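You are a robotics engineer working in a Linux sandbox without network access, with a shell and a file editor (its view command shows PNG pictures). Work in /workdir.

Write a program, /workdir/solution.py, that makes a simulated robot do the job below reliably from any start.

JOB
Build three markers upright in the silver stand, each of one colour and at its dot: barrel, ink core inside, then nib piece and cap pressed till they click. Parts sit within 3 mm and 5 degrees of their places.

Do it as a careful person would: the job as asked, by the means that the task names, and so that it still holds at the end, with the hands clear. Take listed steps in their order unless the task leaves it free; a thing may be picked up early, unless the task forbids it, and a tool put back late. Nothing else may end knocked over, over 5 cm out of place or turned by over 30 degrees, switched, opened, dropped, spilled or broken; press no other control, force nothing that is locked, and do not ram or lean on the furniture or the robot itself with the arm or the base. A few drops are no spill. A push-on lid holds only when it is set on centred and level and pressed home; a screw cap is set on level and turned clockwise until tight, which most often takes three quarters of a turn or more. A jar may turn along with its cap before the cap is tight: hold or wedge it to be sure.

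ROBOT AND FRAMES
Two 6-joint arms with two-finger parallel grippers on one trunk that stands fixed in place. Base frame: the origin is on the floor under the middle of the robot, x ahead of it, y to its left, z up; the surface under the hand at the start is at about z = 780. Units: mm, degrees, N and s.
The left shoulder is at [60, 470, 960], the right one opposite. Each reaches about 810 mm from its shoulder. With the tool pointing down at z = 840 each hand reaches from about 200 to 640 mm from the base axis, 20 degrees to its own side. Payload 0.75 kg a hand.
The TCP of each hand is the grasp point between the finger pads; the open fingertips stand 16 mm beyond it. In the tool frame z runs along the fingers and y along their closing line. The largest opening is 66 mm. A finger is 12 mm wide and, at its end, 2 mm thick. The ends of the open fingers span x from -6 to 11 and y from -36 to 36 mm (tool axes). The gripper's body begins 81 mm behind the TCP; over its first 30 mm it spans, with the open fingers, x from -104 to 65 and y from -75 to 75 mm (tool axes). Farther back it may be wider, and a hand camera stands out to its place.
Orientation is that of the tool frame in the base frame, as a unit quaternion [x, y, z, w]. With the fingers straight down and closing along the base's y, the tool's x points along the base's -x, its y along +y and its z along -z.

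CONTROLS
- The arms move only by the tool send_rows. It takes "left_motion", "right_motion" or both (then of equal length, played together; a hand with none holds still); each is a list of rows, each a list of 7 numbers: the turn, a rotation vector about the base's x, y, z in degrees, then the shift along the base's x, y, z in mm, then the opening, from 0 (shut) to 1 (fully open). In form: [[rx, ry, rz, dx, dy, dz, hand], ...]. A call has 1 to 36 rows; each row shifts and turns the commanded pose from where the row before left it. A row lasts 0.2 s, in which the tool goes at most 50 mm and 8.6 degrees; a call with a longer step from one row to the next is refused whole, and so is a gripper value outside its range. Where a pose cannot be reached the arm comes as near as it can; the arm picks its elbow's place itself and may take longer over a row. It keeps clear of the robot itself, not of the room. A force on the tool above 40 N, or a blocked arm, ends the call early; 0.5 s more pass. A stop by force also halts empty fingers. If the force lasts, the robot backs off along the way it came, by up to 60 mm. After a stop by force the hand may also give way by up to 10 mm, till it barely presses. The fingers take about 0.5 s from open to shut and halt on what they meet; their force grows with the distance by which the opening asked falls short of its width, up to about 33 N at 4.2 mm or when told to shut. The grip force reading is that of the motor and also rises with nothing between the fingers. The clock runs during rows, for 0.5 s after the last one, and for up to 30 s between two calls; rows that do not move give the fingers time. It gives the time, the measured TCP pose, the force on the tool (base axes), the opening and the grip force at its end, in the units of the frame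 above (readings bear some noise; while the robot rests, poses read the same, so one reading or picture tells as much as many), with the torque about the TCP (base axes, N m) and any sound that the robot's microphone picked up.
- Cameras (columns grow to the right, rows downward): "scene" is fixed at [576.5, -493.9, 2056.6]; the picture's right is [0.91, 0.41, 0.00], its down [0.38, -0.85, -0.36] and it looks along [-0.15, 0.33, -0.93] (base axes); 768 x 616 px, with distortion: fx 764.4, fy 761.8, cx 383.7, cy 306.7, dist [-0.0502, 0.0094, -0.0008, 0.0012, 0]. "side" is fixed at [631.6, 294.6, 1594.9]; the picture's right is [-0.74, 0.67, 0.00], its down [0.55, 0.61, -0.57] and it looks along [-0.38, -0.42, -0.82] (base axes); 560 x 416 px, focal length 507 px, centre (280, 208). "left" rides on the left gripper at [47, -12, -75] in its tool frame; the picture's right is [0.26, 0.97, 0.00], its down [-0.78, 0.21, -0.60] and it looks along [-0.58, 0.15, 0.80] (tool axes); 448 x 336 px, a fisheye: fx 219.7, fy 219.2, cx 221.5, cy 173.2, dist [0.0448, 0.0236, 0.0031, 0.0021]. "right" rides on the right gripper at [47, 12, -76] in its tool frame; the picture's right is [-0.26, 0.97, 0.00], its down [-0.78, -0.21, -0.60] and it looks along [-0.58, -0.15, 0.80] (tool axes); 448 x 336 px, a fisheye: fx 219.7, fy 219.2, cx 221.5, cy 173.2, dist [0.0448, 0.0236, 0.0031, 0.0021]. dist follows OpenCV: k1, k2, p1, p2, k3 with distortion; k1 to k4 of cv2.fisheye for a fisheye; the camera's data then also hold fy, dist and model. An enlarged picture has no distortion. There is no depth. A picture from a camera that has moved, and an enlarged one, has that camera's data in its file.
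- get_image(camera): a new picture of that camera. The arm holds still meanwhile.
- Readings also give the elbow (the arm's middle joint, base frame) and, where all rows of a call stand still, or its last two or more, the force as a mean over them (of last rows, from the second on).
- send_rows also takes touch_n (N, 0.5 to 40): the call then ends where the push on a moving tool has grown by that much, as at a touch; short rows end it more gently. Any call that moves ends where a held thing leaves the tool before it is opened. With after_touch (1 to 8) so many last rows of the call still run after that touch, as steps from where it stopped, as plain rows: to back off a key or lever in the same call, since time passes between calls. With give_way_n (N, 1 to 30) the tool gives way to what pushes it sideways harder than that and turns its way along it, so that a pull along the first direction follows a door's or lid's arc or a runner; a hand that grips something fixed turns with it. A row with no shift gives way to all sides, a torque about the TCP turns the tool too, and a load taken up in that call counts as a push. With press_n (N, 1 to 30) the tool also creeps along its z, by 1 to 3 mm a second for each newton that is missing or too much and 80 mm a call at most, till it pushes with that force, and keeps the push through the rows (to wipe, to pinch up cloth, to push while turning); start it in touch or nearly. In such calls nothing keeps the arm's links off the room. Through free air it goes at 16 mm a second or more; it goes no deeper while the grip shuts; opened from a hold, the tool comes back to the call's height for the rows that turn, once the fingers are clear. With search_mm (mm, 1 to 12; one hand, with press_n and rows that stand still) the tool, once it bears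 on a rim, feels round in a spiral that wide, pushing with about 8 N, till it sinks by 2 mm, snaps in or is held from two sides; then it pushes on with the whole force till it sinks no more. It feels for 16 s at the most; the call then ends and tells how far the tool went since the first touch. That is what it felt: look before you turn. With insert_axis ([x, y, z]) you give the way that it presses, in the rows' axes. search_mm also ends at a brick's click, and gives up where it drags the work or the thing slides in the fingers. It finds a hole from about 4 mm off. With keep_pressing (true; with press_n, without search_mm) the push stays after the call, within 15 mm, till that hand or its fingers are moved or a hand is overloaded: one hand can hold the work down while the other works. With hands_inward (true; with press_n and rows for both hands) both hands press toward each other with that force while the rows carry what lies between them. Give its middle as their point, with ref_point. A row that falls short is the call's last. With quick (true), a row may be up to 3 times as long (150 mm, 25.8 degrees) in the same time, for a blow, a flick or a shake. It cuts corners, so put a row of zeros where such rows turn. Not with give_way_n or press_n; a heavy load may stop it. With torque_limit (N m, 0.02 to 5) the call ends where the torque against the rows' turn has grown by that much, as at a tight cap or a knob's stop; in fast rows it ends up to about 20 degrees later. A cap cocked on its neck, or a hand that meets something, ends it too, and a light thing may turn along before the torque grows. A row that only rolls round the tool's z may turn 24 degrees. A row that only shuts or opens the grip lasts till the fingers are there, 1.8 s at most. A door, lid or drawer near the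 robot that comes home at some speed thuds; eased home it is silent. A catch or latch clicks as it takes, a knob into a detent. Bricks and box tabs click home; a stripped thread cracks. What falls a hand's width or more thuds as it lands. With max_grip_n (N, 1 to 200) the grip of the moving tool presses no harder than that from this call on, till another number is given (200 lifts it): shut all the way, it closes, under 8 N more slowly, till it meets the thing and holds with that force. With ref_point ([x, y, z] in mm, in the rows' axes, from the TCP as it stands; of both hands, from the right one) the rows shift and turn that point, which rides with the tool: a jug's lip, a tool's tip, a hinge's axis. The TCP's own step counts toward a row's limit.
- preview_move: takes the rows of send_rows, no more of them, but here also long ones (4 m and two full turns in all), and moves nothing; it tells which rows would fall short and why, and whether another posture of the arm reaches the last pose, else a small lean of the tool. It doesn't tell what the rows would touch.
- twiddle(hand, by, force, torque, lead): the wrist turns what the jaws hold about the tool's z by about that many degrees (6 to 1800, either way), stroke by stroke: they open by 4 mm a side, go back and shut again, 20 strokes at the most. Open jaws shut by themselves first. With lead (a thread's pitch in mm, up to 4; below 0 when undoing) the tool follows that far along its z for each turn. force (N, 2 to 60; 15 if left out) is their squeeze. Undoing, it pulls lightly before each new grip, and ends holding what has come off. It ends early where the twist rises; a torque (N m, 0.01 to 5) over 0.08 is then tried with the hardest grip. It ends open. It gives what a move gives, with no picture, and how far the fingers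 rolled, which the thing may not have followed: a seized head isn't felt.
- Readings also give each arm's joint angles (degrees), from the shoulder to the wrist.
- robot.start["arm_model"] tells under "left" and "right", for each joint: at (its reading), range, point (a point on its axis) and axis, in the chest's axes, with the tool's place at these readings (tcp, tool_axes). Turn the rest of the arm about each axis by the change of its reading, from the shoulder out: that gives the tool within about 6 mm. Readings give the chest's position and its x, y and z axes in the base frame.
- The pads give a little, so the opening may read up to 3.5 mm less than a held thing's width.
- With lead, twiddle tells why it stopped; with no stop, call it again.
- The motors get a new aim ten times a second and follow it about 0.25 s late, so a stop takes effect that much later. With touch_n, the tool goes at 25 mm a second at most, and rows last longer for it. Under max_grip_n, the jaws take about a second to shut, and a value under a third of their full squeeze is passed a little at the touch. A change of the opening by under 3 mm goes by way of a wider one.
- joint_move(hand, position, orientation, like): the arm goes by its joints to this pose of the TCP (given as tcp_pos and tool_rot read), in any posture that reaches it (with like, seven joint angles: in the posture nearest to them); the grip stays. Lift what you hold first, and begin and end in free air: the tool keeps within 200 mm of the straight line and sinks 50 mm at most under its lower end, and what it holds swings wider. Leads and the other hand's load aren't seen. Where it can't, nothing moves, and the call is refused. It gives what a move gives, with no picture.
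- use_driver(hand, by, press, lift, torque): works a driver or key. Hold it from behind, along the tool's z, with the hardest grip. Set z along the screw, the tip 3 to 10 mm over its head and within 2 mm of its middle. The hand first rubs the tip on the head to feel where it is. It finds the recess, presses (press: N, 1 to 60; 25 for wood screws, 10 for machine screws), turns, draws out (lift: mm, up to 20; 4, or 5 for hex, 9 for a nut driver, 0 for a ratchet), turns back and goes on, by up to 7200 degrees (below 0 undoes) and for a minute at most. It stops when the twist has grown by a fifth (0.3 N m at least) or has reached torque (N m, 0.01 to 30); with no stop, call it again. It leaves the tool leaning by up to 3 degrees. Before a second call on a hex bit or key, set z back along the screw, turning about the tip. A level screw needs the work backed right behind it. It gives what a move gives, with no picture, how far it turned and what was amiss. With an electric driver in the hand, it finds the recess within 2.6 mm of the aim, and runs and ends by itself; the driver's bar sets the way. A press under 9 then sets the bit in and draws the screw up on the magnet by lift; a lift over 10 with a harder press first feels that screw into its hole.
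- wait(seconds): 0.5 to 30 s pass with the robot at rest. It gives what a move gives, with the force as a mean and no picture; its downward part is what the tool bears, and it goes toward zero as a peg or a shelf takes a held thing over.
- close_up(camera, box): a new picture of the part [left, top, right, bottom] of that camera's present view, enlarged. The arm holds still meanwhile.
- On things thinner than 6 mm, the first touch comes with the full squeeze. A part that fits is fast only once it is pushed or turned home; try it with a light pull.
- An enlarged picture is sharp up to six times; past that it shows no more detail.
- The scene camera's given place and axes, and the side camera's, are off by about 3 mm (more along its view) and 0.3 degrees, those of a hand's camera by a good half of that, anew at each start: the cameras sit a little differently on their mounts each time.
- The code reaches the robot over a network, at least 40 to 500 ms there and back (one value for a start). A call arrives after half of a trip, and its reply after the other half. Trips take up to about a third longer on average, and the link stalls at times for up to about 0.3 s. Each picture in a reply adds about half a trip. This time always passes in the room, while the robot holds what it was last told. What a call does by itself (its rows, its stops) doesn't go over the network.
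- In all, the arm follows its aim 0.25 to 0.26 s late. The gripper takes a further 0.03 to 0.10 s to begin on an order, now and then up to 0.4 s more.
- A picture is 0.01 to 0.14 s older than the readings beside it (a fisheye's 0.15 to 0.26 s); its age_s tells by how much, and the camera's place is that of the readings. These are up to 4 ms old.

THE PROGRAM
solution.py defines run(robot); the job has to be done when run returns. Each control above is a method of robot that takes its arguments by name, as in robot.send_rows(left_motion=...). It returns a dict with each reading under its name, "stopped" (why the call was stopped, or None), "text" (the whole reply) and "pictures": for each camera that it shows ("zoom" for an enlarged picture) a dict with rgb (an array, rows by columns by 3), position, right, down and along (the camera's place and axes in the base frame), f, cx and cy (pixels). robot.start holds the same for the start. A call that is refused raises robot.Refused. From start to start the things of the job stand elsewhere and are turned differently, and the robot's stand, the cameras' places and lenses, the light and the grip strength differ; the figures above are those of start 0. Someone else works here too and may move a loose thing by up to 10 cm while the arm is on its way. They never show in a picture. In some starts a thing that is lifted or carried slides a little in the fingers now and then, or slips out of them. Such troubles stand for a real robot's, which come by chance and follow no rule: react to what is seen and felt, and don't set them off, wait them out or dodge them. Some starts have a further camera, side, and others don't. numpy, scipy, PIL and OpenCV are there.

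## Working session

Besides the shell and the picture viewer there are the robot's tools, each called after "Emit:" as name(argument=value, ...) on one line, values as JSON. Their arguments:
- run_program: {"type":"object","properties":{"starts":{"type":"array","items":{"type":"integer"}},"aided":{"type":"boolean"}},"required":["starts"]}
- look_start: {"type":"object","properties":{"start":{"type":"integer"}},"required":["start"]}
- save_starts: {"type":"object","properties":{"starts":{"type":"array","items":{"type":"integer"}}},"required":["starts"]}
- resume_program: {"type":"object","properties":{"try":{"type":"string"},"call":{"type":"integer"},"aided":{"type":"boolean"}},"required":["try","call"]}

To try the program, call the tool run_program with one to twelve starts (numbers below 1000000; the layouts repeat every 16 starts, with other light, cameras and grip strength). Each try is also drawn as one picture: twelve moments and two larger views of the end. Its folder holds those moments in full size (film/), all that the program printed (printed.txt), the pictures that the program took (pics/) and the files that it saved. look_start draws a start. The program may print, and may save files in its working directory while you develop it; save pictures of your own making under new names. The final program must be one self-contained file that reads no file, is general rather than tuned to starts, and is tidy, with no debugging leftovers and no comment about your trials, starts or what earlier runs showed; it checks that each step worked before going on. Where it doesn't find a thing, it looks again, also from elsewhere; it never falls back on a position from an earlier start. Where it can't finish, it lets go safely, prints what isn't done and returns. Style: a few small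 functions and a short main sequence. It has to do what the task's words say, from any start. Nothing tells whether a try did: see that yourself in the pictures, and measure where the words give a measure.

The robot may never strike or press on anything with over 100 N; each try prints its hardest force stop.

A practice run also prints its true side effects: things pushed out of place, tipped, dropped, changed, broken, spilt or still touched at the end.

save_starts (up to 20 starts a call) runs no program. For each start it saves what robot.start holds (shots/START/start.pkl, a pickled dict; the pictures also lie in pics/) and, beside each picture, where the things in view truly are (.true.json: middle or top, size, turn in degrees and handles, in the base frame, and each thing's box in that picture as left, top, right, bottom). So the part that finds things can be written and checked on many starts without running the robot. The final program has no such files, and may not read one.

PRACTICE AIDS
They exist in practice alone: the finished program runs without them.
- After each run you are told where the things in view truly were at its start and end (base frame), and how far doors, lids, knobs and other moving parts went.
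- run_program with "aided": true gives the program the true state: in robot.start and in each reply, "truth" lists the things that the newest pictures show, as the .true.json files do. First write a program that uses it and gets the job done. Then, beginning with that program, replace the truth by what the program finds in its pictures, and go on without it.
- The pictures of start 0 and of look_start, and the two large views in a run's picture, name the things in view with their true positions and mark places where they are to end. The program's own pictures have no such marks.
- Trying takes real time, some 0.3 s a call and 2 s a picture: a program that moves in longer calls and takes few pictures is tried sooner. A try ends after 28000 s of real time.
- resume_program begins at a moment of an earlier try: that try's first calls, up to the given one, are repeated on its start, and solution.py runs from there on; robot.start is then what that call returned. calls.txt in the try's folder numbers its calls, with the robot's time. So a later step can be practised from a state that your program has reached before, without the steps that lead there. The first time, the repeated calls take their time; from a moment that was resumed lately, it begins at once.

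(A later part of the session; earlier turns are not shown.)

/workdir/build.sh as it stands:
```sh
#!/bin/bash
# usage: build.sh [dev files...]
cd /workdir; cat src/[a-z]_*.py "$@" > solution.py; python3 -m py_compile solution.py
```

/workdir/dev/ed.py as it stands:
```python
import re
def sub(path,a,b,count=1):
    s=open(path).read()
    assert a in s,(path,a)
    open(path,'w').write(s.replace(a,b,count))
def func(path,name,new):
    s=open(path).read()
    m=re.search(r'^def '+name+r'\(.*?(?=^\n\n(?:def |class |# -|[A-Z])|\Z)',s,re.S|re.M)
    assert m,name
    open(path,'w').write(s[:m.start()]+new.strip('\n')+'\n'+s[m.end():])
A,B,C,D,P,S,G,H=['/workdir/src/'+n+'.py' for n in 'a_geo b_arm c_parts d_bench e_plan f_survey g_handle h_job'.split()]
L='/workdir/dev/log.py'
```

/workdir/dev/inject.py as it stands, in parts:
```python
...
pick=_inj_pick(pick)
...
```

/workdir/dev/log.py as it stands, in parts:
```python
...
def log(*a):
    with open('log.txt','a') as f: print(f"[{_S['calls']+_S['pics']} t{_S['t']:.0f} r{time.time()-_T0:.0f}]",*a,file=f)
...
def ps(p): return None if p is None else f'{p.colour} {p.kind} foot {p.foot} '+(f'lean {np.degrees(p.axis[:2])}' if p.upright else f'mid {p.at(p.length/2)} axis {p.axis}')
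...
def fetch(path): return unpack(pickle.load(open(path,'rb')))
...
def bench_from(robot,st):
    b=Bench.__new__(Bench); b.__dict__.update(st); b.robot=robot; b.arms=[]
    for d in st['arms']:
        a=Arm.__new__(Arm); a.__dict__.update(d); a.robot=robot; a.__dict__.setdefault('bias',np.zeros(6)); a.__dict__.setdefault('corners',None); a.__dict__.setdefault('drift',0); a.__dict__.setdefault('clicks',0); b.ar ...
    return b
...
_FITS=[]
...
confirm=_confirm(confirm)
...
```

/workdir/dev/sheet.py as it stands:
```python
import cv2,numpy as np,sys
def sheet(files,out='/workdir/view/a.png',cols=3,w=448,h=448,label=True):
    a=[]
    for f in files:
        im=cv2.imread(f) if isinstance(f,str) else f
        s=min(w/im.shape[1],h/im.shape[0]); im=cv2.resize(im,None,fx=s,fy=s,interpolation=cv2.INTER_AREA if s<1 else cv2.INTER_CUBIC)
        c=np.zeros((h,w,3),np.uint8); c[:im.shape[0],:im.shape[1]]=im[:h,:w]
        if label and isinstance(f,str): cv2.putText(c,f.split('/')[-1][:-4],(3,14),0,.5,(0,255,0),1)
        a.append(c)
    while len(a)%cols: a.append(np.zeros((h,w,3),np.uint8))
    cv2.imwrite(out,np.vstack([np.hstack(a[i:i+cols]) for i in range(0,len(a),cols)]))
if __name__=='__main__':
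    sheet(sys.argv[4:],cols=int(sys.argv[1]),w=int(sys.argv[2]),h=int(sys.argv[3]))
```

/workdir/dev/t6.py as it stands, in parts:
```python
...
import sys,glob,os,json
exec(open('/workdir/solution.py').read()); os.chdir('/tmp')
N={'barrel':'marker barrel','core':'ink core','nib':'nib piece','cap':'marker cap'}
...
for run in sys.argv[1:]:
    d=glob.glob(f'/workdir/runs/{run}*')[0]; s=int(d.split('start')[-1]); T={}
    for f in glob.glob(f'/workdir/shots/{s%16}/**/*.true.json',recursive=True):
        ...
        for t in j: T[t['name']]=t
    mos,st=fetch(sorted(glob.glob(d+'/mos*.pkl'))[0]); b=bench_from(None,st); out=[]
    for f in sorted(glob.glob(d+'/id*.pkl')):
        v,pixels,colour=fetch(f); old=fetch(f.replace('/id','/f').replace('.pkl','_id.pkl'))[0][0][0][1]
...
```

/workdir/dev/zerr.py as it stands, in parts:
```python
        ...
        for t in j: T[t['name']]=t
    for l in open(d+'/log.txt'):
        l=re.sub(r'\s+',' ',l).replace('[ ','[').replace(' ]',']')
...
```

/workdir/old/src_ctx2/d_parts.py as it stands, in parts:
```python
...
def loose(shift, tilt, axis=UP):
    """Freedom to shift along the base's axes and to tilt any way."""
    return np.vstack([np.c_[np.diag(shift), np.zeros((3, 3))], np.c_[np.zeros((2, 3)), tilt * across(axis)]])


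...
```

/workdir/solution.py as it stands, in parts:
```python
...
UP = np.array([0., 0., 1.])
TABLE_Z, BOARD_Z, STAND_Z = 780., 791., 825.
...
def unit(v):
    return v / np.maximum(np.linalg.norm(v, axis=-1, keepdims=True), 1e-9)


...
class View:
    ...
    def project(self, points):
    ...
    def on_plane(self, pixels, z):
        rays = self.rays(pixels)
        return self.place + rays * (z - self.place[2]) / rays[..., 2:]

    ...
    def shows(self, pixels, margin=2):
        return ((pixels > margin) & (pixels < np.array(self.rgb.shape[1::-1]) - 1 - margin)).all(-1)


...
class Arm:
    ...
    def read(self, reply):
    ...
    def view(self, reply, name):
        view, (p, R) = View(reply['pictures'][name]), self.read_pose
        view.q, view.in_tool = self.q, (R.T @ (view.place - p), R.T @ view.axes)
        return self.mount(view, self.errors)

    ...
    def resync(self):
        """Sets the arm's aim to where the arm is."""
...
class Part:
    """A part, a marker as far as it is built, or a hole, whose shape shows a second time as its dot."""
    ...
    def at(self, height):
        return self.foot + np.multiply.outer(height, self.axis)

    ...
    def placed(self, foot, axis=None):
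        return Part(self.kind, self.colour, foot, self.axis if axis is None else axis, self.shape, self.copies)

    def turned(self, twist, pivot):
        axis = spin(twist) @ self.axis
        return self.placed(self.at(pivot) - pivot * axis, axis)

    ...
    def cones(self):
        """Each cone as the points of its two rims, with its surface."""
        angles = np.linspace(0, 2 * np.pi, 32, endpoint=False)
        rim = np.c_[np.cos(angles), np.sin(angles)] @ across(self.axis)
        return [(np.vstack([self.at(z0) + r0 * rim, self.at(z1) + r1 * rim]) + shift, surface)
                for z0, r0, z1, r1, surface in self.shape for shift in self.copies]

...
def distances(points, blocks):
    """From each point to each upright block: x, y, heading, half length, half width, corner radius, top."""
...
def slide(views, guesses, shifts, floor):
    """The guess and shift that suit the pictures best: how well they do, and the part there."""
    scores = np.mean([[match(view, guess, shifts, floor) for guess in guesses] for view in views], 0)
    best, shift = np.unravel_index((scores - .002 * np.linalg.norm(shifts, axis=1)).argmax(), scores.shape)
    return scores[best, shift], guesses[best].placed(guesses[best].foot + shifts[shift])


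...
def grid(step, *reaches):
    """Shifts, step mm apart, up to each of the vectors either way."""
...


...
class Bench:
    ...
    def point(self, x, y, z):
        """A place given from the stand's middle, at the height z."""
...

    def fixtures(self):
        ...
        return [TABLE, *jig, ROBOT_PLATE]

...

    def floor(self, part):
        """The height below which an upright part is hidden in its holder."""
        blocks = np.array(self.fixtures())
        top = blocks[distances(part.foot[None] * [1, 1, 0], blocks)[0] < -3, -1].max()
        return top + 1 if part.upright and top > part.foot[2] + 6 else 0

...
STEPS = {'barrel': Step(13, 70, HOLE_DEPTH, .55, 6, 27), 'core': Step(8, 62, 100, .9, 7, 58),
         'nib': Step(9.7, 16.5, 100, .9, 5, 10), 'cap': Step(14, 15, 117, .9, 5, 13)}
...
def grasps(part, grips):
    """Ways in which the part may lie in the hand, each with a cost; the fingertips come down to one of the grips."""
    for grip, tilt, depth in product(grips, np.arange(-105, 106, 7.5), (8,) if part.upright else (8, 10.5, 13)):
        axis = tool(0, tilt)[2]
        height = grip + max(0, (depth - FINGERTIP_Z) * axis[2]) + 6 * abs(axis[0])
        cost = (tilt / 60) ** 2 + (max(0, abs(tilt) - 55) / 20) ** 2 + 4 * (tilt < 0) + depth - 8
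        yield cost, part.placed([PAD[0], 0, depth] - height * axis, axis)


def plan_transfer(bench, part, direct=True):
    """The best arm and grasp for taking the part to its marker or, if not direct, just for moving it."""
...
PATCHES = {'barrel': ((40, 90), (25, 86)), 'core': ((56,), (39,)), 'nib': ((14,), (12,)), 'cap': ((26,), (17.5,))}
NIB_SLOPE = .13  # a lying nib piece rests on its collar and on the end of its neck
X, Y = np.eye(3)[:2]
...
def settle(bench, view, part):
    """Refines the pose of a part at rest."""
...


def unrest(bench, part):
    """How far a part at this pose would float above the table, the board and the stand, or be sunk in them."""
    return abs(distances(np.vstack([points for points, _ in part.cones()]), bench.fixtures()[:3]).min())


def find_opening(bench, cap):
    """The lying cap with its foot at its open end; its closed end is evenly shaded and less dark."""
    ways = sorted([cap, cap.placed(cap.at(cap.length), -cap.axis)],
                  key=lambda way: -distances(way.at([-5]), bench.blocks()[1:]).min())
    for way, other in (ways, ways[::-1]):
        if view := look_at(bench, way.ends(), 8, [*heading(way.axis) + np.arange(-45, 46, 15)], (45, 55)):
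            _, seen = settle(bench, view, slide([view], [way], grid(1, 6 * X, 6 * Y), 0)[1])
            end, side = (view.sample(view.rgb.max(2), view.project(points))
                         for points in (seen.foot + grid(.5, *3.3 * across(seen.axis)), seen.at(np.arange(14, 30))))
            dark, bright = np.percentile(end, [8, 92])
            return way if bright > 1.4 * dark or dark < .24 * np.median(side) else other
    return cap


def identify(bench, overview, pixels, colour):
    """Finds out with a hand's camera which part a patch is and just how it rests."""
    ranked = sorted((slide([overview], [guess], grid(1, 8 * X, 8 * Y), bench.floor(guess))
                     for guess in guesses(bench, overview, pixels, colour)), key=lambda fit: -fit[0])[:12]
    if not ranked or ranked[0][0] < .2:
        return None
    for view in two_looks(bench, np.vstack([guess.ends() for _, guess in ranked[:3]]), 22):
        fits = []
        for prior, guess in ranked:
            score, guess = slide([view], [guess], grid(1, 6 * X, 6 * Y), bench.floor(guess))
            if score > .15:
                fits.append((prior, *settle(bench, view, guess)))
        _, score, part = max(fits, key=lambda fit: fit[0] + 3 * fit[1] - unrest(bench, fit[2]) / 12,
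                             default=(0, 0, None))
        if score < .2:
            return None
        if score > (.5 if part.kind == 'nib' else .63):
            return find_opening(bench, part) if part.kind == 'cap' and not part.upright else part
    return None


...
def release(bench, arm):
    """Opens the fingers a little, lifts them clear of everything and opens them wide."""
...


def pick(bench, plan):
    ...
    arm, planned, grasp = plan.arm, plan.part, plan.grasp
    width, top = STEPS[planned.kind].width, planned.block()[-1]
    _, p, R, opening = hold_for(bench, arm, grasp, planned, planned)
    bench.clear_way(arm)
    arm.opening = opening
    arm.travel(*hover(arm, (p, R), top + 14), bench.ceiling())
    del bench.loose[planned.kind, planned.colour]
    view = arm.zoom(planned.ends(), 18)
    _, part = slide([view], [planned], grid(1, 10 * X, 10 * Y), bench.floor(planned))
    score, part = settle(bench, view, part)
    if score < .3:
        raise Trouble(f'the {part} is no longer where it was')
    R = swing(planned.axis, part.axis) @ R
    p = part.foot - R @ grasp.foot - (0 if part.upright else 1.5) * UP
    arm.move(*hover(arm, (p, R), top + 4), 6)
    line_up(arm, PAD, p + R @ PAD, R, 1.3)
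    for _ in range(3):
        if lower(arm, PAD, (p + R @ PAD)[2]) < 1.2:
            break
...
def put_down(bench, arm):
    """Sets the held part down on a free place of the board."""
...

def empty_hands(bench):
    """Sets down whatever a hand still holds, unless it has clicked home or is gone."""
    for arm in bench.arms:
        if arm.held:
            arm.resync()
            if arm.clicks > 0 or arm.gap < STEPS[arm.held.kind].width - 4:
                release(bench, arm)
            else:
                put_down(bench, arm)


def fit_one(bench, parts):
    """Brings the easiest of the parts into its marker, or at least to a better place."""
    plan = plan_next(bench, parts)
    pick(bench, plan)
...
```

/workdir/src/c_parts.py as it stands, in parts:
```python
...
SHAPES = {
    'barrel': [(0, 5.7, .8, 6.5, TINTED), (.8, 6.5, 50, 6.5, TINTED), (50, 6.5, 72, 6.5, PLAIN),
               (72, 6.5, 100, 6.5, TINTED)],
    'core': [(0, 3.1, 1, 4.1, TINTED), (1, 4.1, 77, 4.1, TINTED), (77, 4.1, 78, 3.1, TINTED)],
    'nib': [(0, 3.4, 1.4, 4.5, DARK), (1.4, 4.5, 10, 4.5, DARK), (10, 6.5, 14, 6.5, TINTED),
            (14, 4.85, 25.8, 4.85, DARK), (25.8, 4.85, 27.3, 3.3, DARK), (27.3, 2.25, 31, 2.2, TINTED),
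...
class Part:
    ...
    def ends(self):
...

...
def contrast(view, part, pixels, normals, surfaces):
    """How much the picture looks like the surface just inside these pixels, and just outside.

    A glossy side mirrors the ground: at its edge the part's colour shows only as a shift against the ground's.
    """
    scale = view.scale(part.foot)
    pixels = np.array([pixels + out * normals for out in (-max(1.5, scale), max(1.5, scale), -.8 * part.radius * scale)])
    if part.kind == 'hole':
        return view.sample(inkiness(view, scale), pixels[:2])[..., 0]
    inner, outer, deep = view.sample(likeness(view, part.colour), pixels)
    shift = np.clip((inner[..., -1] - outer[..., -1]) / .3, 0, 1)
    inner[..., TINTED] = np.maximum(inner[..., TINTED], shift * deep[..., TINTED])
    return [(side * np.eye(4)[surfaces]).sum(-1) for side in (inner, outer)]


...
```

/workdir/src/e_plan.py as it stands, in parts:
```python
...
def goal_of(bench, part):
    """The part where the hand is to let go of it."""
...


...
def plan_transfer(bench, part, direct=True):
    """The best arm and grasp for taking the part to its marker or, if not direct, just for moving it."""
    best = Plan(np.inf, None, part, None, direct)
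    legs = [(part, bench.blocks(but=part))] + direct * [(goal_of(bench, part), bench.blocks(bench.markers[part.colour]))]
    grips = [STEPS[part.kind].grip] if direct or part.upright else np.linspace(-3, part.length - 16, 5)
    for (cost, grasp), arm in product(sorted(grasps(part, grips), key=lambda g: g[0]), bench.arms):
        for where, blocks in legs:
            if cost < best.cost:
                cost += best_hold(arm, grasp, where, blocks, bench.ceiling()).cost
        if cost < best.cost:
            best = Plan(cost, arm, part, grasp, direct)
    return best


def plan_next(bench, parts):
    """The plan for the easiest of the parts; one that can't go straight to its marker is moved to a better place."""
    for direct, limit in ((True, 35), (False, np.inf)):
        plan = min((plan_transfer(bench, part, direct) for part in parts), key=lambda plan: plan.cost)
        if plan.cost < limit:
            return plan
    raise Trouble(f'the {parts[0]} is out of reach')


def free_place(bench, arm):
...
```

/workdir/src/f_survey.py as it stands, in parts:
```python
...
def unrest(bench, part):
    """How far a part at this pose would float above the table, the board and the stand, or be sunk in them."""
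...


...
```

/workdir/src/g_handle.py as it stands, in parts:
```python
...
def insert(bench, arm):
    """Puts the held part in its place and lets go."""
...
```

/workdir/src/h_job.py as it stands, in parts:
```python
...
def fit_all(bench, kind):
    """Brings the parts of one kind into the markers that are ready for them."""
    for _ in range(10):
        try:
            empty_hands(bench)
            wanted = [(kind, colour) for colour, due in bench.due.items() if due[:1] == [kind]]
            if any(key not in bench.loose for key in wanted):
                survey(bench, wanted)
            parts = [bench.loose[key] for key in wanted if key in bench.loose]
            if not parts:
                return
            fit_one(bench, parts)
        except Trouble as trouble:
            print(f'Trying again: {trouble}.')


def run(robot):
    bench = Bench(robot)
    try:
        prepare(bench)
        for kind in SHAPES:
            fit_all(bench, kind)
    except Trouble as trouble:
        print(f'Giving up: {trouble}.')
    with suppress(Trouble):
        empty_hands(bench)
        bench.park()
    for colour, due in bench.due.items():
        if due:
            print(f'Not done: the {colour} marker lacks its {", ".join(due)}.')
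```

View /workdir/view/a.png

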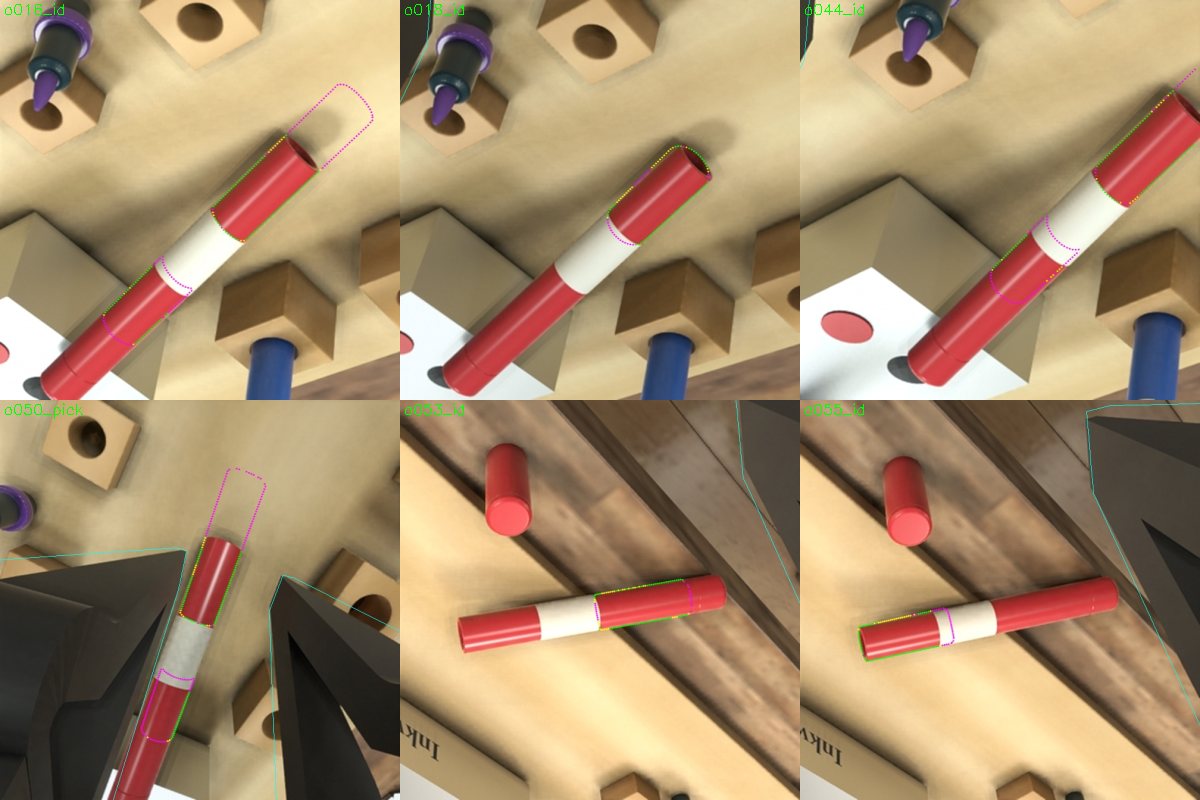

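```bash
cd /workdir && python3 - <<'E'
exec(open('dev/ed.py').read())
sub(D,'''    def floor(self, part):
        """The height below which an upright part is hidden in its holder."""
        blocks = np.array(self.fixtures())
        top = blocks[distances(part.foot[None] * [1, 1, 0], blocks)[0] < -3, -1].max()
        return''','''    def ground(self, points):
        """The height of the highest fixture under each point."""
        blocks = np.array(self.fixtures())
        return np.where(distances(points * [1, 1, 0], blocks) < -3, blocks[:, -1], 0).max(1)

    def floor(self, part):
        """The height below which an upright part is hidden in its holder."""
        top = self.ground(part.foot[None])[0]
        return''')
func(S,'guesses','''
def leaning(bench, part):
    """A level part as it comes to rest on the fixtures below it, with its middle as low as can be."""
    heights, slopes = np.linspace(0, part.length, 30), np.linspace(-.5, .5, 51)
    levels = (bench.ground(part.at(heights)) - np.outer(slopes, heights - part.length / 2)).max(1) + part.radius
    axis = unit(part.axis + slopes[levels.argmin()] * UP)
    return part.placed(np.r_[part.at(part.length / 2)[:2], levels.min()] - part.length / 2 * axis, axis)


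def guesses(bench, view, pixels, kind, colour):
    """The ways in which a part could show as this patch: standing, lying, or leaning on something."""
    part, (standing, lying), patch = Part(kind, colour, UP), PATCHES[kind], pixels.mean(0)
    flat, surfaces = view.on_plane(pixels, BOARD_Z), np.array(bench.fixtures()[:3])
    along = np.linalg.svd(flat - flat.mean(0), full_matrices=False)[2][0]
    ways = [along, -along] + (kind == 'nib') * [np.cross(UP, along), np.cross(along, UP)]
    rests = [(height, height, UP) for height in standing] + [
        (height, part.radius, unit(way - (kind == 'nib') * NIB_SLOPE * UP)) for height in lying for way in ways]
    for level, (height, rise, axis) in product(surfaces[:, -1], rests):
        middle = view.on_plane(patch, level + rise)
        edges = distances(middle[None] * [1, 1, 0], surfaces)[0]
        if surfaces[edges < -10, -1].max() <= level <= surfaces[edges < 10, -1].max():
            yield part.placed(middle - height * axis, axis)
    for level, height, way in product(TABLE_Z + np.arange(10, 60, 10), lying, ways):
        guess = leaning(bench, part.placed(view.on_plane(patch, level) - height * way, way))
        if abs(guess.axis[2]) > .05 and abs(guess.at(height)[2] - level) < 7:
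            yield guess.placed(view.on_plane(patch, guess.at(height)[2]) - height * guess.axis)


def locate(bench, view, guess, reach):
    """Moves a part at rest by up to reach mm, and turns a long one that lies, to where it suits the picture best."""
    twists = [0 * UP] if guess.upright or guess.length < 50 else grid(2, 10 * UP)
    return slide([view], [guess.turned(twist, guess.length / 2) for twist in twists], grid(1, reach * X, reach * Y),
                 bench.floor(guess))
''')
sub(S,'''    """How far a part at this pose would float above the table, the board and the stand, or be sunk in them."""
    return abs(distances(np.vstack([points for points, _ in part.cones()]), bench.fixtures()[:3]).min())''',
'''    """How far a part at this pose would float above the table, the board and the stand, or be sunk in them."""
    return abs(distances(np.vstack([points for points, _ in part.cones()]), bench.fixtures()[:3]).min())''')
sub(S,"settle(bench, view, slide([view], [way], grid(1, 6 * X, 6 * Y), 0)[1])","settle(bench, view, locate(bench, view, way, 6)[1])")
sub(S,'''    ranked = sorted((slide([overview], [guess], grid(1, 8 * X, 8 * Y), bench.floor(guess))
                     for guess in guesses(bench, overview, pixels, colour)), key=lambda fit: -fit[0])[:12]
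''','''    kinds = [kind for kind in bench.due[colour] if (kind, colour) not in bench.loose]
    ranked = sorted((locate(bench, overview, guess, 8) for kind in kinds
                     for guess in guesses(bench, overview, pixels, kind, colour)), key=lambda fit: -fit[0])[:12]
''')
sub(S,"score, guess = slide([view], [guess], grid(1, 6 * X, 6 * Y), bench.floor(guess))","score, guess = locate(bench, view, guess, 6)")
sub(S,"if score > (.5 if part.kind == 'nib' else .63):","if score > SURE[part.kind]:")
sub(S,"NIB_SLOPE =","SURE = {'barrel': .8, 'core': .63, 'nib': .5, 'cap': .63}  # how well a close-up has to suit each kind\nNIB_SLOPE =")
sub(G,'''    _, part = slide([view], [planned], grid(1, 10 * X, 10 * Y), bench.floor(planned))
    score, part = settle(bench, view, part)
''','''    score, part = settle(bench, view, locate(bench, view, planned, 10)[1])
''')
func(H,'empty_hands','''
def empty_hands(bench):
    """Sets down whatever a hand still holds; a part that has clicked or is gone may be in its place already."""
    for arm in bench.arms:
        if part := arm.held:
            arm.resync()
            if arm.clicks < 1 and arm.gap > STEPS[part.kind].width - 4:
                put_down(bench, arm)
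            else:
                release(bench, arm)
                if part.kind != 'core':
                    with suppress(Trouble):
                        confirm(bench, arm, part.kind, part.colour)
''')
E
./build.sh dev/log.py; cat > dev/t7.py <<'E'
# regression of identify() on every logged patch of a run (initial survey and later ones)
import sys,glob,os,json,re,time
exec(open('/workdir/solution.py').read()); os.chdir('/tmp')
show_fits=lambda *a:None; keep=lambda *a:None
find_opening=lambda b,c:c
for run in sys.argv[1:]:
    d=glob.glob(f'/workdir/runs/{run}*')[0]; out=[]; t0=time.time()
    truth={m[1]:m[2] for m in re.finditer(r'fit (\d+) id .*TRUE (.*)',open(d+'/log.txt').read())}
    for f in sorted(glob.glob(d+'/id*.pkl')):
        n=f[-7:-4]; mf=[m for m in sorted(glob.glob(d+'/mos*.pkl')) if m[-7:-4]<n][-1]
        mos,st=fetch(mf); b=bench_from(None,st)
        v,pixels,colour=fetch(f); s,old=fetch(f.replace('/id','/f').replace('.pkl','_id.pkl'))[0][0][0]
        if np.linalg.norm(mos.on_plane(pixels.mean(0),800)[:2]-old.at(old.length/2)[:2])>60: continue
        two_looks=lambda *a:[v]
        p=identify(b,mos,pixels,colour); sc=[f[0][0] for f in _FITS if f[0][1] is p]; _FITS.clear()
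        same=p and p.kind==old.kind and np.linalg.norm(p.at(p.length/2)-old.at(old.length/2))<2 and abs(p.axis@old.axis)>.99 and (p.kind in('cap','core') or p.axis@old.axis>0)
        if same: out.append('=')
        elif p or s>.63: out.append(f"\n   {n} was {s:.2f} {old} {old.at(old.length/2).round()} {old.axis} now "+(f"{sc[0]:.2f} {p} {p.at(p.length/2).round()} {p.axis}" if p else 'None')+f" {truth.get(n,'')}\n  ")
        else: out.append('-')
    print(run,'%.0fs'%(time.time()-t0),*out,flush=True)
E
(python3 dev/t7.py 043_start310 043_start313 > /tmp/a.txt & python3 dev/t7.py 043_start302 043_start306 043_start311 043_start317 > /tmp/b.txt; wait); cat /tmp/a.txt /tmp/b.txt | grep -v '^ *$'
```

```text
043_start310 34s = = = = = = = = = = = = 
   016 was 0.56 red barrel [414.  83. 801.] [ 0.19 -0.95  0.25] now 1.00 red barrel [412.  67. 816.] [-0.11  0.91 -0.39] [409.0, 67.0, 816.0] tilt 113
   018 was 0.91 red cap [414.  92. 795.] [ 0.35 -0.93 -0.04] now 0.98 red barrel [412.  67. 816.] [-0.11  0.91 -0.39] [285.0, -95.0, 798.0] tilt 0
   025 was 0.81 red cap [285. -96. 798.] [-0. -0.  1.] now None [285.0, -95.0, 798.0] tilt 0
   026 was 0.44 red barrel [421.  21. 875.] [-0.  0.  1.] now 0.98 red barrel [412.  67. 816.] [-0.11  0.91 -0.39] [409.0, 67.0, 816.0] tilt 113
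   028 was 0.91 red cap [414.  92. 795.] [ 0.35 -0.94 -0.04] now 0.97 red barrel [412.  67. 816.] [-0.11  0.92 -0.39] [285.0, -95.0, 798.0] tilt 0
   - 
   036 was 0.79 red cap [286. -95. 798.] [-0. -0.  1.] now None [285.0, -95.0, 798.0] tilt 0
   037 was 0.60 red barrel [414.  83. 801.] [ 0.18 -0.95  0.27] now 1.00 red barrel [411.  67. 816.] [-0.1   0.91 -0.4 ] [410.0, 67.0, 816.0] tilt 113
   039 was 0.78 red cap [413.  92. 795.] [ 0.23 -0.97  0.11] now 0.99 red barrel [412.  67. 816.] [-0.1   0.91 -0.39] [285.0, -95.0, 798.0] tilt 0
   053 was 0.89 red cap [286. -16. 785.] [-0.84  0.54 -0.06] now 0.96 red barrel [297. -34. 797.] [ 0.74 -0.64  0.21] [285.0, -95.0, 798.0] tilt 0
   055 was 0.74 red cap [327. -49. 794.] [-0.88  0.48  0.01] now 0.99 red barrel [298. -34. 797.] [ 0.74 -0.64  0.21] [285.0, -95.0, 798.0] tilt 0
   056 was 0.81 red cap [285. -95. 798.] [-0. -0.  1.] now None [285.0, -95.0, 798.0] tilt 0
   061 was 0.87 red cap [276. -10. 784.] [ 0.8  -0.58  0.12] now 0.98 red barrel [297. -34. 797.] [ 0.74 -0.64  0.21] [285.0, -95.0, 798.0] tilt 0
   063 was 0.75 red cap [331. -53. 795.] [ 0.8  -0.59  0.13] now 1.00 red barrel [297. -35. 796.] [ 0.74 -0.64  0.2 ] [285.0, -95.0, 798.0] tilt 0
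   064 was 0.80 red cap [285. -95. 798.] [-0. -0.  1.] now None [285.0, -95.0, 798.0] tilt 0
   - = =
043_start313 24s = = = = = = = = = = = = = = - - = =
043_start302 22s = = = = = = = = = = = = 
   025 was 0.94 blue barrel [349.  19. 795.] [-0.65  0.76 -0.01] now None [380.0, -18.0, 797.0] tilt 90
   026 was 0.73 blue barrel [381. -22. 798.] [ 0.65 -0.76  0.  ] now None [380.0, -18.0, 797.0] tilt 90
   029 was 0.75 blue barrel [ 444. -226.  800.] [-0.01  1.   -0.02] now 0.88 blue barrel [ 445. -203.  799.] [ 0.01 -1.    0.02] [445.0, -198.0, 797.0] tilt 90
   = = = 
   057 was 1.00 red cap [376. -90. 799.] [-0.71 -0.7   0.02] now None [376.0, -85.0, 798.0] tilt 89
   = = 
   077 was 0.99 blue cap [ 396. -191.  801.] [ 0.95  0.3  -0.03] now None [395.0, -186.0, 798.0] tilt 90
   = = =
043_start306 35s = = = = = = = = = = = = - 
   017 was 0.77 red nib [318.  98. 810.] [ 0.   -0.01  1.  ] now None [317.0, 96.0, 809.0] tilt 0
   - - - - - - - - = =
043_start311 15s = = = = = = = = = = = = = = = =
043_start317 18s = = = = = = = = = = = = 
   024 was 1.00 purple cap [ 329. -321.  809.] [ 0.01 -0.    1.  ] now None [330.0, -322.0, 808.0] tilt 0
   = = = =
```

```bash
cd /workdir && python3 - <<'E'
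exec(open('dev/ed.py').read())
func(S,'identify','''
def shortlist(bench, overview, pixels, colour):
    """The guesses that suit a patch best, with their scores; a kind that has been found elsewhere scores less."""
    fits = []
    for kind in bench.due[colour]:
        for guess in guesses(bench, overview, pixels, kind, colour):
            score, guess = locate(bench, overview, guess, 8)
            fits.append((score - .2 * ((kind, colour) in bench.loose), guess))
    return sorted(fits, key=lambda fit: -fit[0])[:12]


def identify(bench, overview, pixels, colour):
    """Finds out with a hand's camera which part a patch is and just how it rests."""
    ranked = shortlist(bench, overview, pixels, colour)
    if not ranked or ranked[0][0] < .2:
        return None
    for view in two_looks(bench, np.vstack([guess.ends() for _, guess in ranked[:3]]), 22):
        fits = []
        for prior, guess in ranked:
            score, guess = locate(bench, view, guess, 6)
            if score > .15:
                fits.append((prior, *settle(bench, view, guess)))
        _, score, part = max(fits, key=lambda fit: fit[0] + 3 * fit[1] - unrest(bench, fit[2]) / 12,
                             default=(0, 0, None))
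        if score < .2:
            return None
        if score > SURE[part.kind]:
            return find_opening(bench, part) if part.kind == 'cap' and not part.upright else part
    return None
''')
E
./build.sh dev/log.py; (python3 dev/t7.py 043_start310 043_start313 > /tmp/a.txt & python3 dev/t7.py 043_start302 043_start306 043_start311 043_start317 > /tmp/b.txt; wait); cat /tmp/a.txt /tmp/b.txt | grep -v '^ *$'; cd runs/043_start302;  python3 ../../dev/sheet.py 3 400 400 o025_id.jpg o026_id.jpg o029_id.jpg
```

```text
043_start310 33s = = = = = = = = = = = = 
   016 was 0.56 red barrel [414.  83. 801.] [ 0.19 -0.95  0.25] now 1.00 red barrel [412.  67. 816.] [-0.11  0.91 -0.39] [409.0, 67.0, 816.0] tilt 113
   018 was 0.91 red cap [414.  92. 795.] [ 0.35 -0.93 -0.04] now 0.98 red barrel [412.  67. 816.] [-0.11  0.91 -0.39] [285.0, -95.0, 798.0] tilt 0
   = 
   026 was 0.44 red barrel [421.  21. 875.] [-0.  0.  1.] now 0.98 red barrel [412.  67. 816.] [-0.11  0.91 -0.39] [409.0, 67.0, 816.0] tilt 113
   028 was 0.91 red cap [414.  92. 795.] [ 0.35 -0.94 -0.04] now 0.97 red barrel [412.  67. 816.] [-0.11  0.92 -0.39] [285.0, -95.0, 798.0] tilt 0
   - = 
   037 was 0.60 red barrel [414.  83. 801.] [ 0.18 -0.95  0.27] now 1.00 red barrel [411.  67. 816.] [-0.1   0.91 -0.4 ] [410.0, 67.0, 816.0] tilt 113
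   039 was 0.78 red cap [413.  92. 795.] [ 0.23 -0.97  0.11] now 0.99 red barrel [412.  67. 816.] [-0.1   0.91 -0.39] [285.0, -95.0, 798.0] tilt 0
   053 was 0.89 red cap [286. -16. 785.] [-0.84  0.54 -0.06] now 0.96 red barrel [297. -34. 797.] [ 0.74 -0.64  0.21] [285.0, -95.0, 798.0] tilt 0
   055 was 0.74 red cap [327. -49. 794.] [-0.88  0.48  0.01] now 0.99 red barrel [298. -34. 797.] [ 0.74 -0.64  0.21] [285.0, -95.0, 798.0] tilt 0
   = 
   061 was 0.87 red cap [276. -10. 784.] [ 0.8  -0.58  0.12] now 0.98 red barrel [297. -34. 797.] [ 0.74 -0.64  0.21] [285.0, -95.0, 798.0] tilt 0
   063 was 0.75 red cap [331. -53. 795.] [ 0.8  -0.59  0.13] now 1.00 red barrel [297. -35. 796.] [ 0.74 -0.64  0.2 ] [285.0, -95.0, 798.0] tilt 0
   = - = =
043_start313 18s = = = = = = = = = = = = = = - - = =
043_start302 24s = = = = = = = = = = = = 
   025 was 0.94 blue barrel [349.  19. 795.] [-0.65  0.76 -0.01] now None [380.0, -18.0, 797.0] tilt 90
   026 was 0.73 blue barrel [381. -22. 798.] [ 0.65 -0.76  0.  ] now None [380.0, -18.0, 797.0] tilt 90
   029 was 0.75 blue barrel [ 444. -226.  800.] [-0.01  1.   -0.02] now 0.88 blue barrel [ 445. -203.  799.] [ 0.01 -1.    0.02] [445.0, -198.0, 797.0] tilt 90
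   = = = = = = = = = =
043_start306 26s = = = = = = = = = = = = - = - - - - - - - - = =
043_start311 14s = = = = = = = = = = = = = = = =
043_start317 16s = = = = = = = = = = = = = = = = =
```

View /workdir/view/a.png

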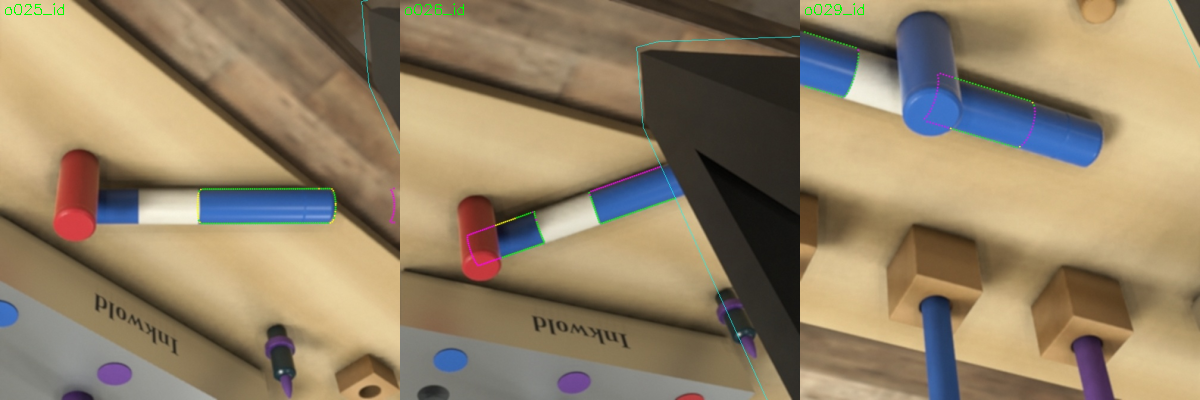

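```bash
cd /workdir && python3 - <<'E'
exec(open('dev/ed.py').read())
sub(S,"            if score > .15:\n","            if score > .15 and view.shows(view.project(guess.ends())).all():\n")
E
./build.sh dev/log.py; cat > dev/p3.py <<'E'
import sys,glob,os,time
exec(open('/workdir/solution.py').read()); os.chdir('/tmp')
for run,key in (('043_start311',('core','red')),('043_start306',('core','blue'))):
    for f in sorted(glob.glob(f'/workdir/runs/{run}/state*.pkl')):
        b=bench_from(None,fetch(f)[0])
        if key in b.loose and not b.loose[key].upright: break
    p=b.loose[key]; print(run,ps(p))
    for direct in (True,False):
        t=time.time(); pl=plan_transfer(b,p,direct); print(direct,pl.cost,pl.arm and pl.arm.side,pl.grasp and (pl.grasp.foot,pl.grasp.axis),time.time()-t)
E
python3 dev/p3.py; sed -i 's/else (8, 10.5, 13))/else (8, 10.5, 13, 15.5))/' solution.py; python3 dev/p3.py
```

```text
043_start311 red core foot [539.08 -28.9  784.  ] mid [542.16 -67.68 781.3 ] axis [ 0.08 -0.99 -0.07]
True inf None None 0.20557045936584473
False inf None None 0.949690580368042
043_start306 blue core foot [ 440.94 -195.43  797.53] mid [ 467.34 -166.72  797.31] axis [ 0.68  0.74 -0.01]
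True inf None None 0.12298130989074707
False inf None None 0.6622936725616455
043_start311 red core foot [539.08 -28.9  784.  ] mid [542.16 -67.68 781.3 ] axis [ 0.08 -0.99 -0.07]
True inf None None 0.26637911796569824
False 21.251596287825087 right (array([ 5.62,  0.  , 16.72]), array([-0.87,  0.  , -0.5 ])) 1.1552422046661377
043_start306 blue core foot [ 440.94 -195.43  797.53] mid [ 467.34 -166.72  797.31] axis [ 0.68  0.74 -0.01]
True inf None None 0.15220856666564941
False inf None None 0.8591060638427734
```

```bash
cd /workdir && python3 - <<'E'
exec(open('dev/ed.py').read())
func(S,'unrest','''
def clearance(bench, part):
    """How far a part at this pose would float above the table, the board and the stand; below 0, it is sunk in."""
    return distances(np.vstack([points for points, _ in part.cones()]), bench.fixtures()[:3]).min()
''')
sub(S,"- unrest(bench, fit[2]) / 12,","- abs(clearance(bench, fit[2])) / 12,")
sub(S,"""        if score > SURE[part.kind]:
""","""        if score > SURE[part.kind]:
            part = part.placed(part.foot - min(0, clearance(bench, part)) * UP)
""")
func(P,'plan_next','''
def plan_next(bench, parts):
    """The plan for the easiest of the parts, if any; one that can't go straight to its marker is moved first."""
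    for direct, limit in ((True, 35), (False, np.inf)):
        plans = [plan for part in parts if (plan := plan_transfer(bench, part, direct)).cost < limit]
        if plans:
            return min(plans, key=lambda plan: plan.cost)
    return None
''')
func(H,'fit_one','''
def fit_one(bench, plan):
    """Brings a part into its marker, or at least to a better place."""
    pick(bench, plan)
    if plan.direct:
        insert(bench, plan.arm)
        confirm(bench, plan.arm, plan.part.kind, plan.part.colour)
    else:
        put_down(bench, plan.arm)
''')
sub(H,'''            parts = [bench.loose[key] for key in wanted if key in bench.loose]
            if not parts:
                return
            fit_one(bench, parts)
''','''            plan = plan_next(bench, [bench.loose[key] for key in wanted if key in bench.loose])
            if plan is None:
                return
            fit_one(bench, plan)
''')
sub(H,'''        for kind in SHAPES:
            fit_all(bench, kind)
''','''        for kind in 2 * list(SHAPES):  # the second round is for parts that were hidden or hemmed in
            fit_all(bench, kind)
''')
sub('dev/t7.py',"if f[0][1] is p]","if p and f[0][1].axis is p.axis]")
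E
./build.sh dev/log.py; R=$(ls -d runs/04[012]_* | sed 's/runs.//'); (python3 dev/t7.py $(echo "$R" | awk 'NR%2') > /tmp/a.txt & python3 dev/t7.py $(echo "$R" | awk 'NR%2==0') 043_start310 043_start311 > /tmp/b.txt; wait); cat /tmp/a.txt /tmp/b.txt | grep -v '^ *$' | cut -c1-200
```

```text
040_start208 9s = = = = = = = = = = = =
040_start210 12s = = = = = = = = = = = = =
040_start213 12s = = = = = = = = = = = =
041_start214 12s = = = = = = = = = = = =
041_start217 13s = = = = = = = = = = = =
041_start221 16s = = = = = = = = = = = =
041_start226 16s = = = = = = = = = = = =
042_start131070 13s 
   002 was 1.00 purple cap [ 333. -132.  802.] [-0.01 -0.02  1.  ] now 1.00 purple cap [ 335. -129.  798.] [-0.  0.  1.] 
   = = = = = = = = = = =
042_start371203 19s = = = = = = = = = = = =
042_start480000 15s = = = = = = = = - = = = =
042_start610012 17s = = = = = = = = = = = 
   014 was 0.89 red nib [492. 192. 801.] [-0.   -0.01  1.  ] now 0.89 red nib [486. 196. 810.] [0.01 0.   1.  ] 
042_start777775 15s = = = = = = = = = = = =
042_start9612 19s = = = = = = = = = = = =
040_start209 11s = = = = = = = 
   009 was 0.83 purple nib [335. -28. 805.] [-0.01 -0.01  1.  ] now 0.81 purple nib [337. -23. 799.] [-0. -0.  1.] [339.0, -21.0, 798.0] tilt 0
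   = = = =
040_start212 13s = = = = = = = = = = = = =
040_start223 11s = = = = = = = = = = = =
041_start215 15s = = = = = = = = = = = =
041_start218 13s 
   002 was 0.96 red cap [ 238. -178.  802.] [-0.01 -0.01  1.  ] now 0.95 red cap [ 239. -175.  798.] [-0.  0.  1.] [240.0, -174.0, 798.0] tilt 0
   = = = = = = = = = = =
041_start225 15s = 
   003 was 1.00 purple cap [ 337. -292.  804.] [ 0. -0.  1.] now 0.99 purple cap [ 341. -290.  798.] [ 0. -0.  1.] [343.0, -290.0, 798.0] tilt 0
   = = = = = 
   009 was 0.85 purple nib [335. -26. 805.] [-0.   -0.02  1.  ] now 0.83 purple nib [337. -22. 799.] [ 0.01 -0.    1.  ] [339.0, -21.0, 798.0] tilt 0
   - = = = =
041_start228 15s = = = = = = = = = = = 
   013 was 0.90 red nib [371. 195. 802.] [0. 0. 1.] now 0.85 red nib [366. 199. 810.] [ 0.   -0.01  1.  ] [364.0, 195.0, 809.0] tilt 0
042_start250005 16s = = = = = = = = = = = =
042_start43219 15s = = = = = = = = = = = =
042_start52811 19s = = = = = = = = - = = = =
042_start64004 15s = = = = = = = = = = = =
042_start8808 18s = = = = = = = = = = = =
042_start999995 14s 
   003 was 1.00 blue cap [ 366. -426.  789.] [-0.04 -1.   -0.04] now 1.00 blue cap [ 365. -428.  789.] [-0.11 -0.99  0.06] 
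   = = = = = = = = = = =
043_start310 32s = = = = = = = = = = = = 
   016 was 0.56 red barrel [414.  83. 801.] [ 0.19 -0.95  0.25] now 1.00 red barrel [412.  67. 817.] [-0.11  0.91 -0.39] [409.0, 67.0, 816.0] tilt 113
   018 was 0.91 red cap [414.  92. 795.] [ 0.35 -0.93 -0.04] now 0.98 red barrel [412.  67. 817.] [-0.11  0.91 -0.39] [285.0, -95.0, 798.0] tilt 0
   = 
   026 was 0.44 red barrel [421.  21. 875.] [-0.  0.  1.] now 0.98 red barrel [412.  67. 817.] [-0.11  0.91 -0.39] [409.0, 67.0, 816.0] tilt 113
   028 was 0.91 red cap [414.  92. 795.] [ 0.35 -0.94 -0.04] now 0.97 red barrel [412.  67. 816.] [-0.11  0.92 -0.39] [285.0, -95.0, 798.0] tilt 0
   - = 
   037 was 0.60 red barrel [414.  83. 801.] [ 0.18 -0.95  0.27] now 1.00 red barrel [411.  67. 817.] [-0.1   0.91 -0.4 ] [410.0, 67.0, 816.0] tilt 113
   039 was 0.78 red cap [413.  92. 795.] [ 0.23 -0.97  0.11] now 0.99 red barrel [412.  67. 817.] [-0.1   0.91 -0.39] [285.0, -95.0, 798.0] tilt 0
   053 was 0.89 red cap [286. -16. 785.] [-0.84  0.54 -0.06] now 0.96 red barrel [297. -34. 797.] [ 0.74 -0.64  0.21] [285.0, -95.0, 798.0] tilt 0
   055 was 0.74 red cap [327. -49. 794.] [-0.88  0.48  0.01] now None [285.0, -95.0, 798.0] tilt 0
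   = 
   061 was 0.87 red cap [276. -10. 784.] [ 0.8  -0.58  0.12] now 0.98 red barrel [297. -34. 797.] [ 0.74 -0.64  0.21] [285.0, -95.0, 798.0] tilt 0
   063 was 0.75 red cap [331. -53. 795.] [ 0.8  -0.59  0.13] now 1.00 red barrel [297. -35. 796.] [ 0.74 -0.64  0.2 ] [285.0, -95.0, 798.0] tilt 0
   = - = =
043_start311 13s = = = = = = = = = = = = = 
   040 was 1.00 red core [542. -68. 781.] [ 0.08 -0.99 -0.07] now 1.00 red core [542. -68. 787.] [ 0.08 -0.99 -0.07] [544.0, -75.0, 784.0] tilt 90
   = =
```

```bash
cd /workdir
./build.sh dev/log.py dev/inject.py && cat src/h_job.py && sed -n '/^def leaning/,/^def survey/p' src/f_survey.py && awk 'length>120{print FILENAME": "FNR": "length}' src/*.py
```

```text
# --------------------------------------------------------------------- job

def prepare(bench):
    """Finds the stand, calibrates both arms on it and finds the parts."""
    for arm in bench.arms:
        arm.resync()
    bench.park()
    find_stand(bench)
    for arm in bench.arms:
        calibrate(bench, arm)
    survey(bench, list(product(SHAPES, COLOURS)))


def empty_hands(bench):
    """Sets down whatever a hand still holds; a part that has clicked or is gone may be in its place already."""
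    for arm in bench.arms:
        if part := arm.held:
            arm.resync()
            if arm.clicks < 1 and arm.gap > STEPS[part.kind].width - 4:
                put_down(bench, arm)
            else:
                release(bench, arm)
                if part.kind != 'core':
                    with suppress(Trouble):
                        confirm(bench, arm, part.kind, part.colour)


def fit_one(bench, plan):
    """Brings a part into its marker, or at least to a better place."""
    pick(bench, plan)
    if plan.direct:
        insert(bench, plan.arm)
        confirm(bench, plan.arm, plan.part.kind, plan.part.colour)
    else:
        put_down(bench, plan.arm)


def fit_all(bench, kind):
    """Brings the parts of one kind into the markers that are ready for them."""
    for _ in range(10):
        try:
            empty_hands(bench)
            wanted = [(kind, colour) for colour, due in bench.due.items() if due[:1] == [kind]]
            if any(key not in bench.loose for key in wanted):
                survey(bench, wanted)
            plan = plan_next(bench, [bench.loose[key] for key in wanted if key in bench.loose])
            if plan is None:
                return
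            fit_one(bench, plan)
        except Trouble as trouble:
            print(f'Trying again: {trouble}.')


def run(robot):
    bench = Bench(robot)
    try:
        prepare(bench)
        for kind in 2 * list(SHAPES):  # the second round is for parts that were hidden or hemmed in
            fit_all(bench, kind)
    except Trouble as trouble:
        print(f'Giving up: {trouble}.')
    with suppress(Trouble):
        empty_hands(bench)
        bench.park()
    for colour, due in bench.due.items():
        if due:
            print(f'Not done: the {colour} marker lacks its {", ".join(due)}.')
def leaning(bench, part):
    """A level part as it comes to rest on the fixtures below it, with its middle as low as can be."""
    heights, slopes = np.linspace(0, part.length, 30), np.linspace(-.5, .5, 51)
    levels = (bench.ground(part.at(heights)) - np.outer(slopes, heights - part.length / 2)).max(1) + part.radius
    axis = unit(part.axis + slopes[levels.argmin()] * UP)
    return part.placed(np.r_[part.at(part.length / 2)[:2], levels.min()] - part.length / 2 * axis, axis)


def guesses(bench, view, pixels, kind, colour):
    """The ways in which a part could show as this patch: standing, lying, or leaning on something."""
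    part, (standing, lying), patch = Part(kind, colour, UP), PATCHES[kind], pixels.mean(0)
    flat, surfaces = view.on_plane(pixels, BOARD_Z), np.array(bench.fixtures()[:3])
    along = np.linalg.svd(flat - flat.mean(0), full_matrices=False)[2][0]
    ways = [along, -along] + (kind == 'nib') * [np.cross(UP, along), np.cross(along, UP)]
    rests = [(height, height, UP) for height in standing] + [
        (height, part.radius, unit(way - (kind == 'nib') * NIB_SLOPE * UP)) for height in lying for way in ways]
    for level, (height, rise, axis) in product(surfaces[:, -1], rests):
        middle = view.on_plane(patch, level + rise)
        edges = distances(middle[None] * [1, 1, 0], surfaces)[0]
        if surfaces[edges < -10, -1].max() <= level <= surfaces[edges < 10, -1].max():
            yield part.placed(middle - height * axis, axis)
    for level, height, way in product(TABLE_Z + np.arange(10, 60, 10), lying, ways):
        guess = leaning(bench, part.placed(view.on_plane(patch, level) - height * way, way))
        if abs(guess.axis[2]) > .05 and abs(guess.at(height)[2] - level) < 7:
            yield guess.placed(view.on_plane(patch, guess.at(height)[2]) - height * guess.axis)


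def locate(bench, view, guess, reach):
    """Moves a part at rest by up to reach mm, and turns a long one that lies, to where it suits the picture best."""
    twists = [0 * UP] if guess.upright or guess.length < 50 else grid(2, 10 * UP)
    return slide([view], [guess.turned(twist, guess.length / 2) for twist in twists], grid(1, reach * X, reach * Y),
                 bench.floor(guess))


def settle(bench, view, part):
    """Refines the pose of a part at rest."""
    twists = across(part.axis) * ([[.5], [.5]] if part.upright else [[5], [8]])
    return refine([view], part, freedom(2 * np.eye(3), twists), part.length / 2, bench.floor(part))


def clearance(bench, part):
    """How far a part at this pose would float above the table, the board and the stand; below 0, it is sunk in."""
    return distances(np.vstack([points for points, _ in part.cones()]), bench.fixtures()[:3]).min()


def find_opening(bench, cap):
    """The lying cap with its foot at its open end; its closed end is evenly shaded and less dark."""
    ways = sorted([cap, cap.placed(cap.at(cap.length), -cap.axis)],
                  key=lambda way: -distances(way.at([-5]), bench.blocks()[1:]).min())
    for way, other in (ways, ways[::-1]):
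        if view := look_at(bench, way.ends(), 8, [*heading(way.axis) + np.arange(-45, 46, 15)], (45, 55)):
            _, seen = settle(bench, view, locate(bench, view, way, 6)[1])
            end, side = (view.sample(view.rgb.max(2), view.project(points))
                         for points in (seen.foot + grid(.5, *3.3 * across(seen.axis)), seen.at(np.arange(14, 30))))
            dark, bright = np.percentile(end, [8, 92])
            return way if bright > 1.4 * dark or dark < .24 * np.median(side) else other
    return cap


def shortlist(bench, overview, pixels, colour):
    """The guesses that suit a patch best, with their scores; a kind that has been found elsewhere scores less."""
    fits = []
    for kind in bench.due[colour]:
        for guess in guesses(bench, overview, pixels, kind, colour):
            score, guess = locate(bench, overview, guess, 8)
            fits.append((score - .2 * ((kind, colour) in bench.loose), guess))
    return sorted(fits, key=lambda fit: -fit[0])[:12]


def identify(bench, overview, pixels, colour):
    """Finds out with a hand's camera which part a patch is and just how it rests."""
    ranked = shortlist(bench, overview, pixels, colour)
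    if not ranked or ranked[0][0] < .2:
        return None
    for view in two_looks(bench, np.vstack([guess.ends() for _, guess in ranked[:3]]), 22):
        fits = []
        for prior, guess in ranked:
            score, guess = locate(bench, view, guess, 6)
            if score > .15 and view.shows(view.project(guess.ends())).all():
                fits.append((prior, *settle(bench, view, guess)))
        _, score, part = max(fits, key=lambda fit: fit[0] + 3 * fit[1] - abs(clearance(bench, fit[2])) / 12,
                             default=(0, 0, None))
        if score < .2:
            return None
        if score > SURE[part.kind]:
            part = part.placed(part.foot - min(0, clearance(bench, part)) * UP)
            return find_opening(bench, part) if part.kind == 'cap' and not part.upright else part
    return None


def survey(bench, wanted):
src/c_parts.py: 157: 121
src/e_plan.py: 89: 121
```

```bash
cd /workdir && python3 - <<'E'
exec(open('dev/ed.py').read())
sub(C,"""    pixels = np.array([pixels + out * normals for out in (-max(1.5, scale), max(1.5, scale), -.8 * part.radius * scale)])
""","""    step = max(1.5, scale)
    pixels = np.array([pixels + out * normals for out in (-step, step, -.8 * part.radius * scale)])
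""")
sub(P,"""    legs = [(part, bench.blocks(but=part))] + direct * [(goal_of(bench, part), bench.blocks(bench.markers[part.colour]))]
""","""    legs = [(part, bench.blocks(but=part))]
    if direct:
        legs.append((goal_of(bench, part), bench.blocks(but=bench.markers[part.colour])))
""")
E
./build.sh dev/log.py dev/inject.py && rm -f runs/03[0-6]*/f*.pkl
```

```text
(no output)
```

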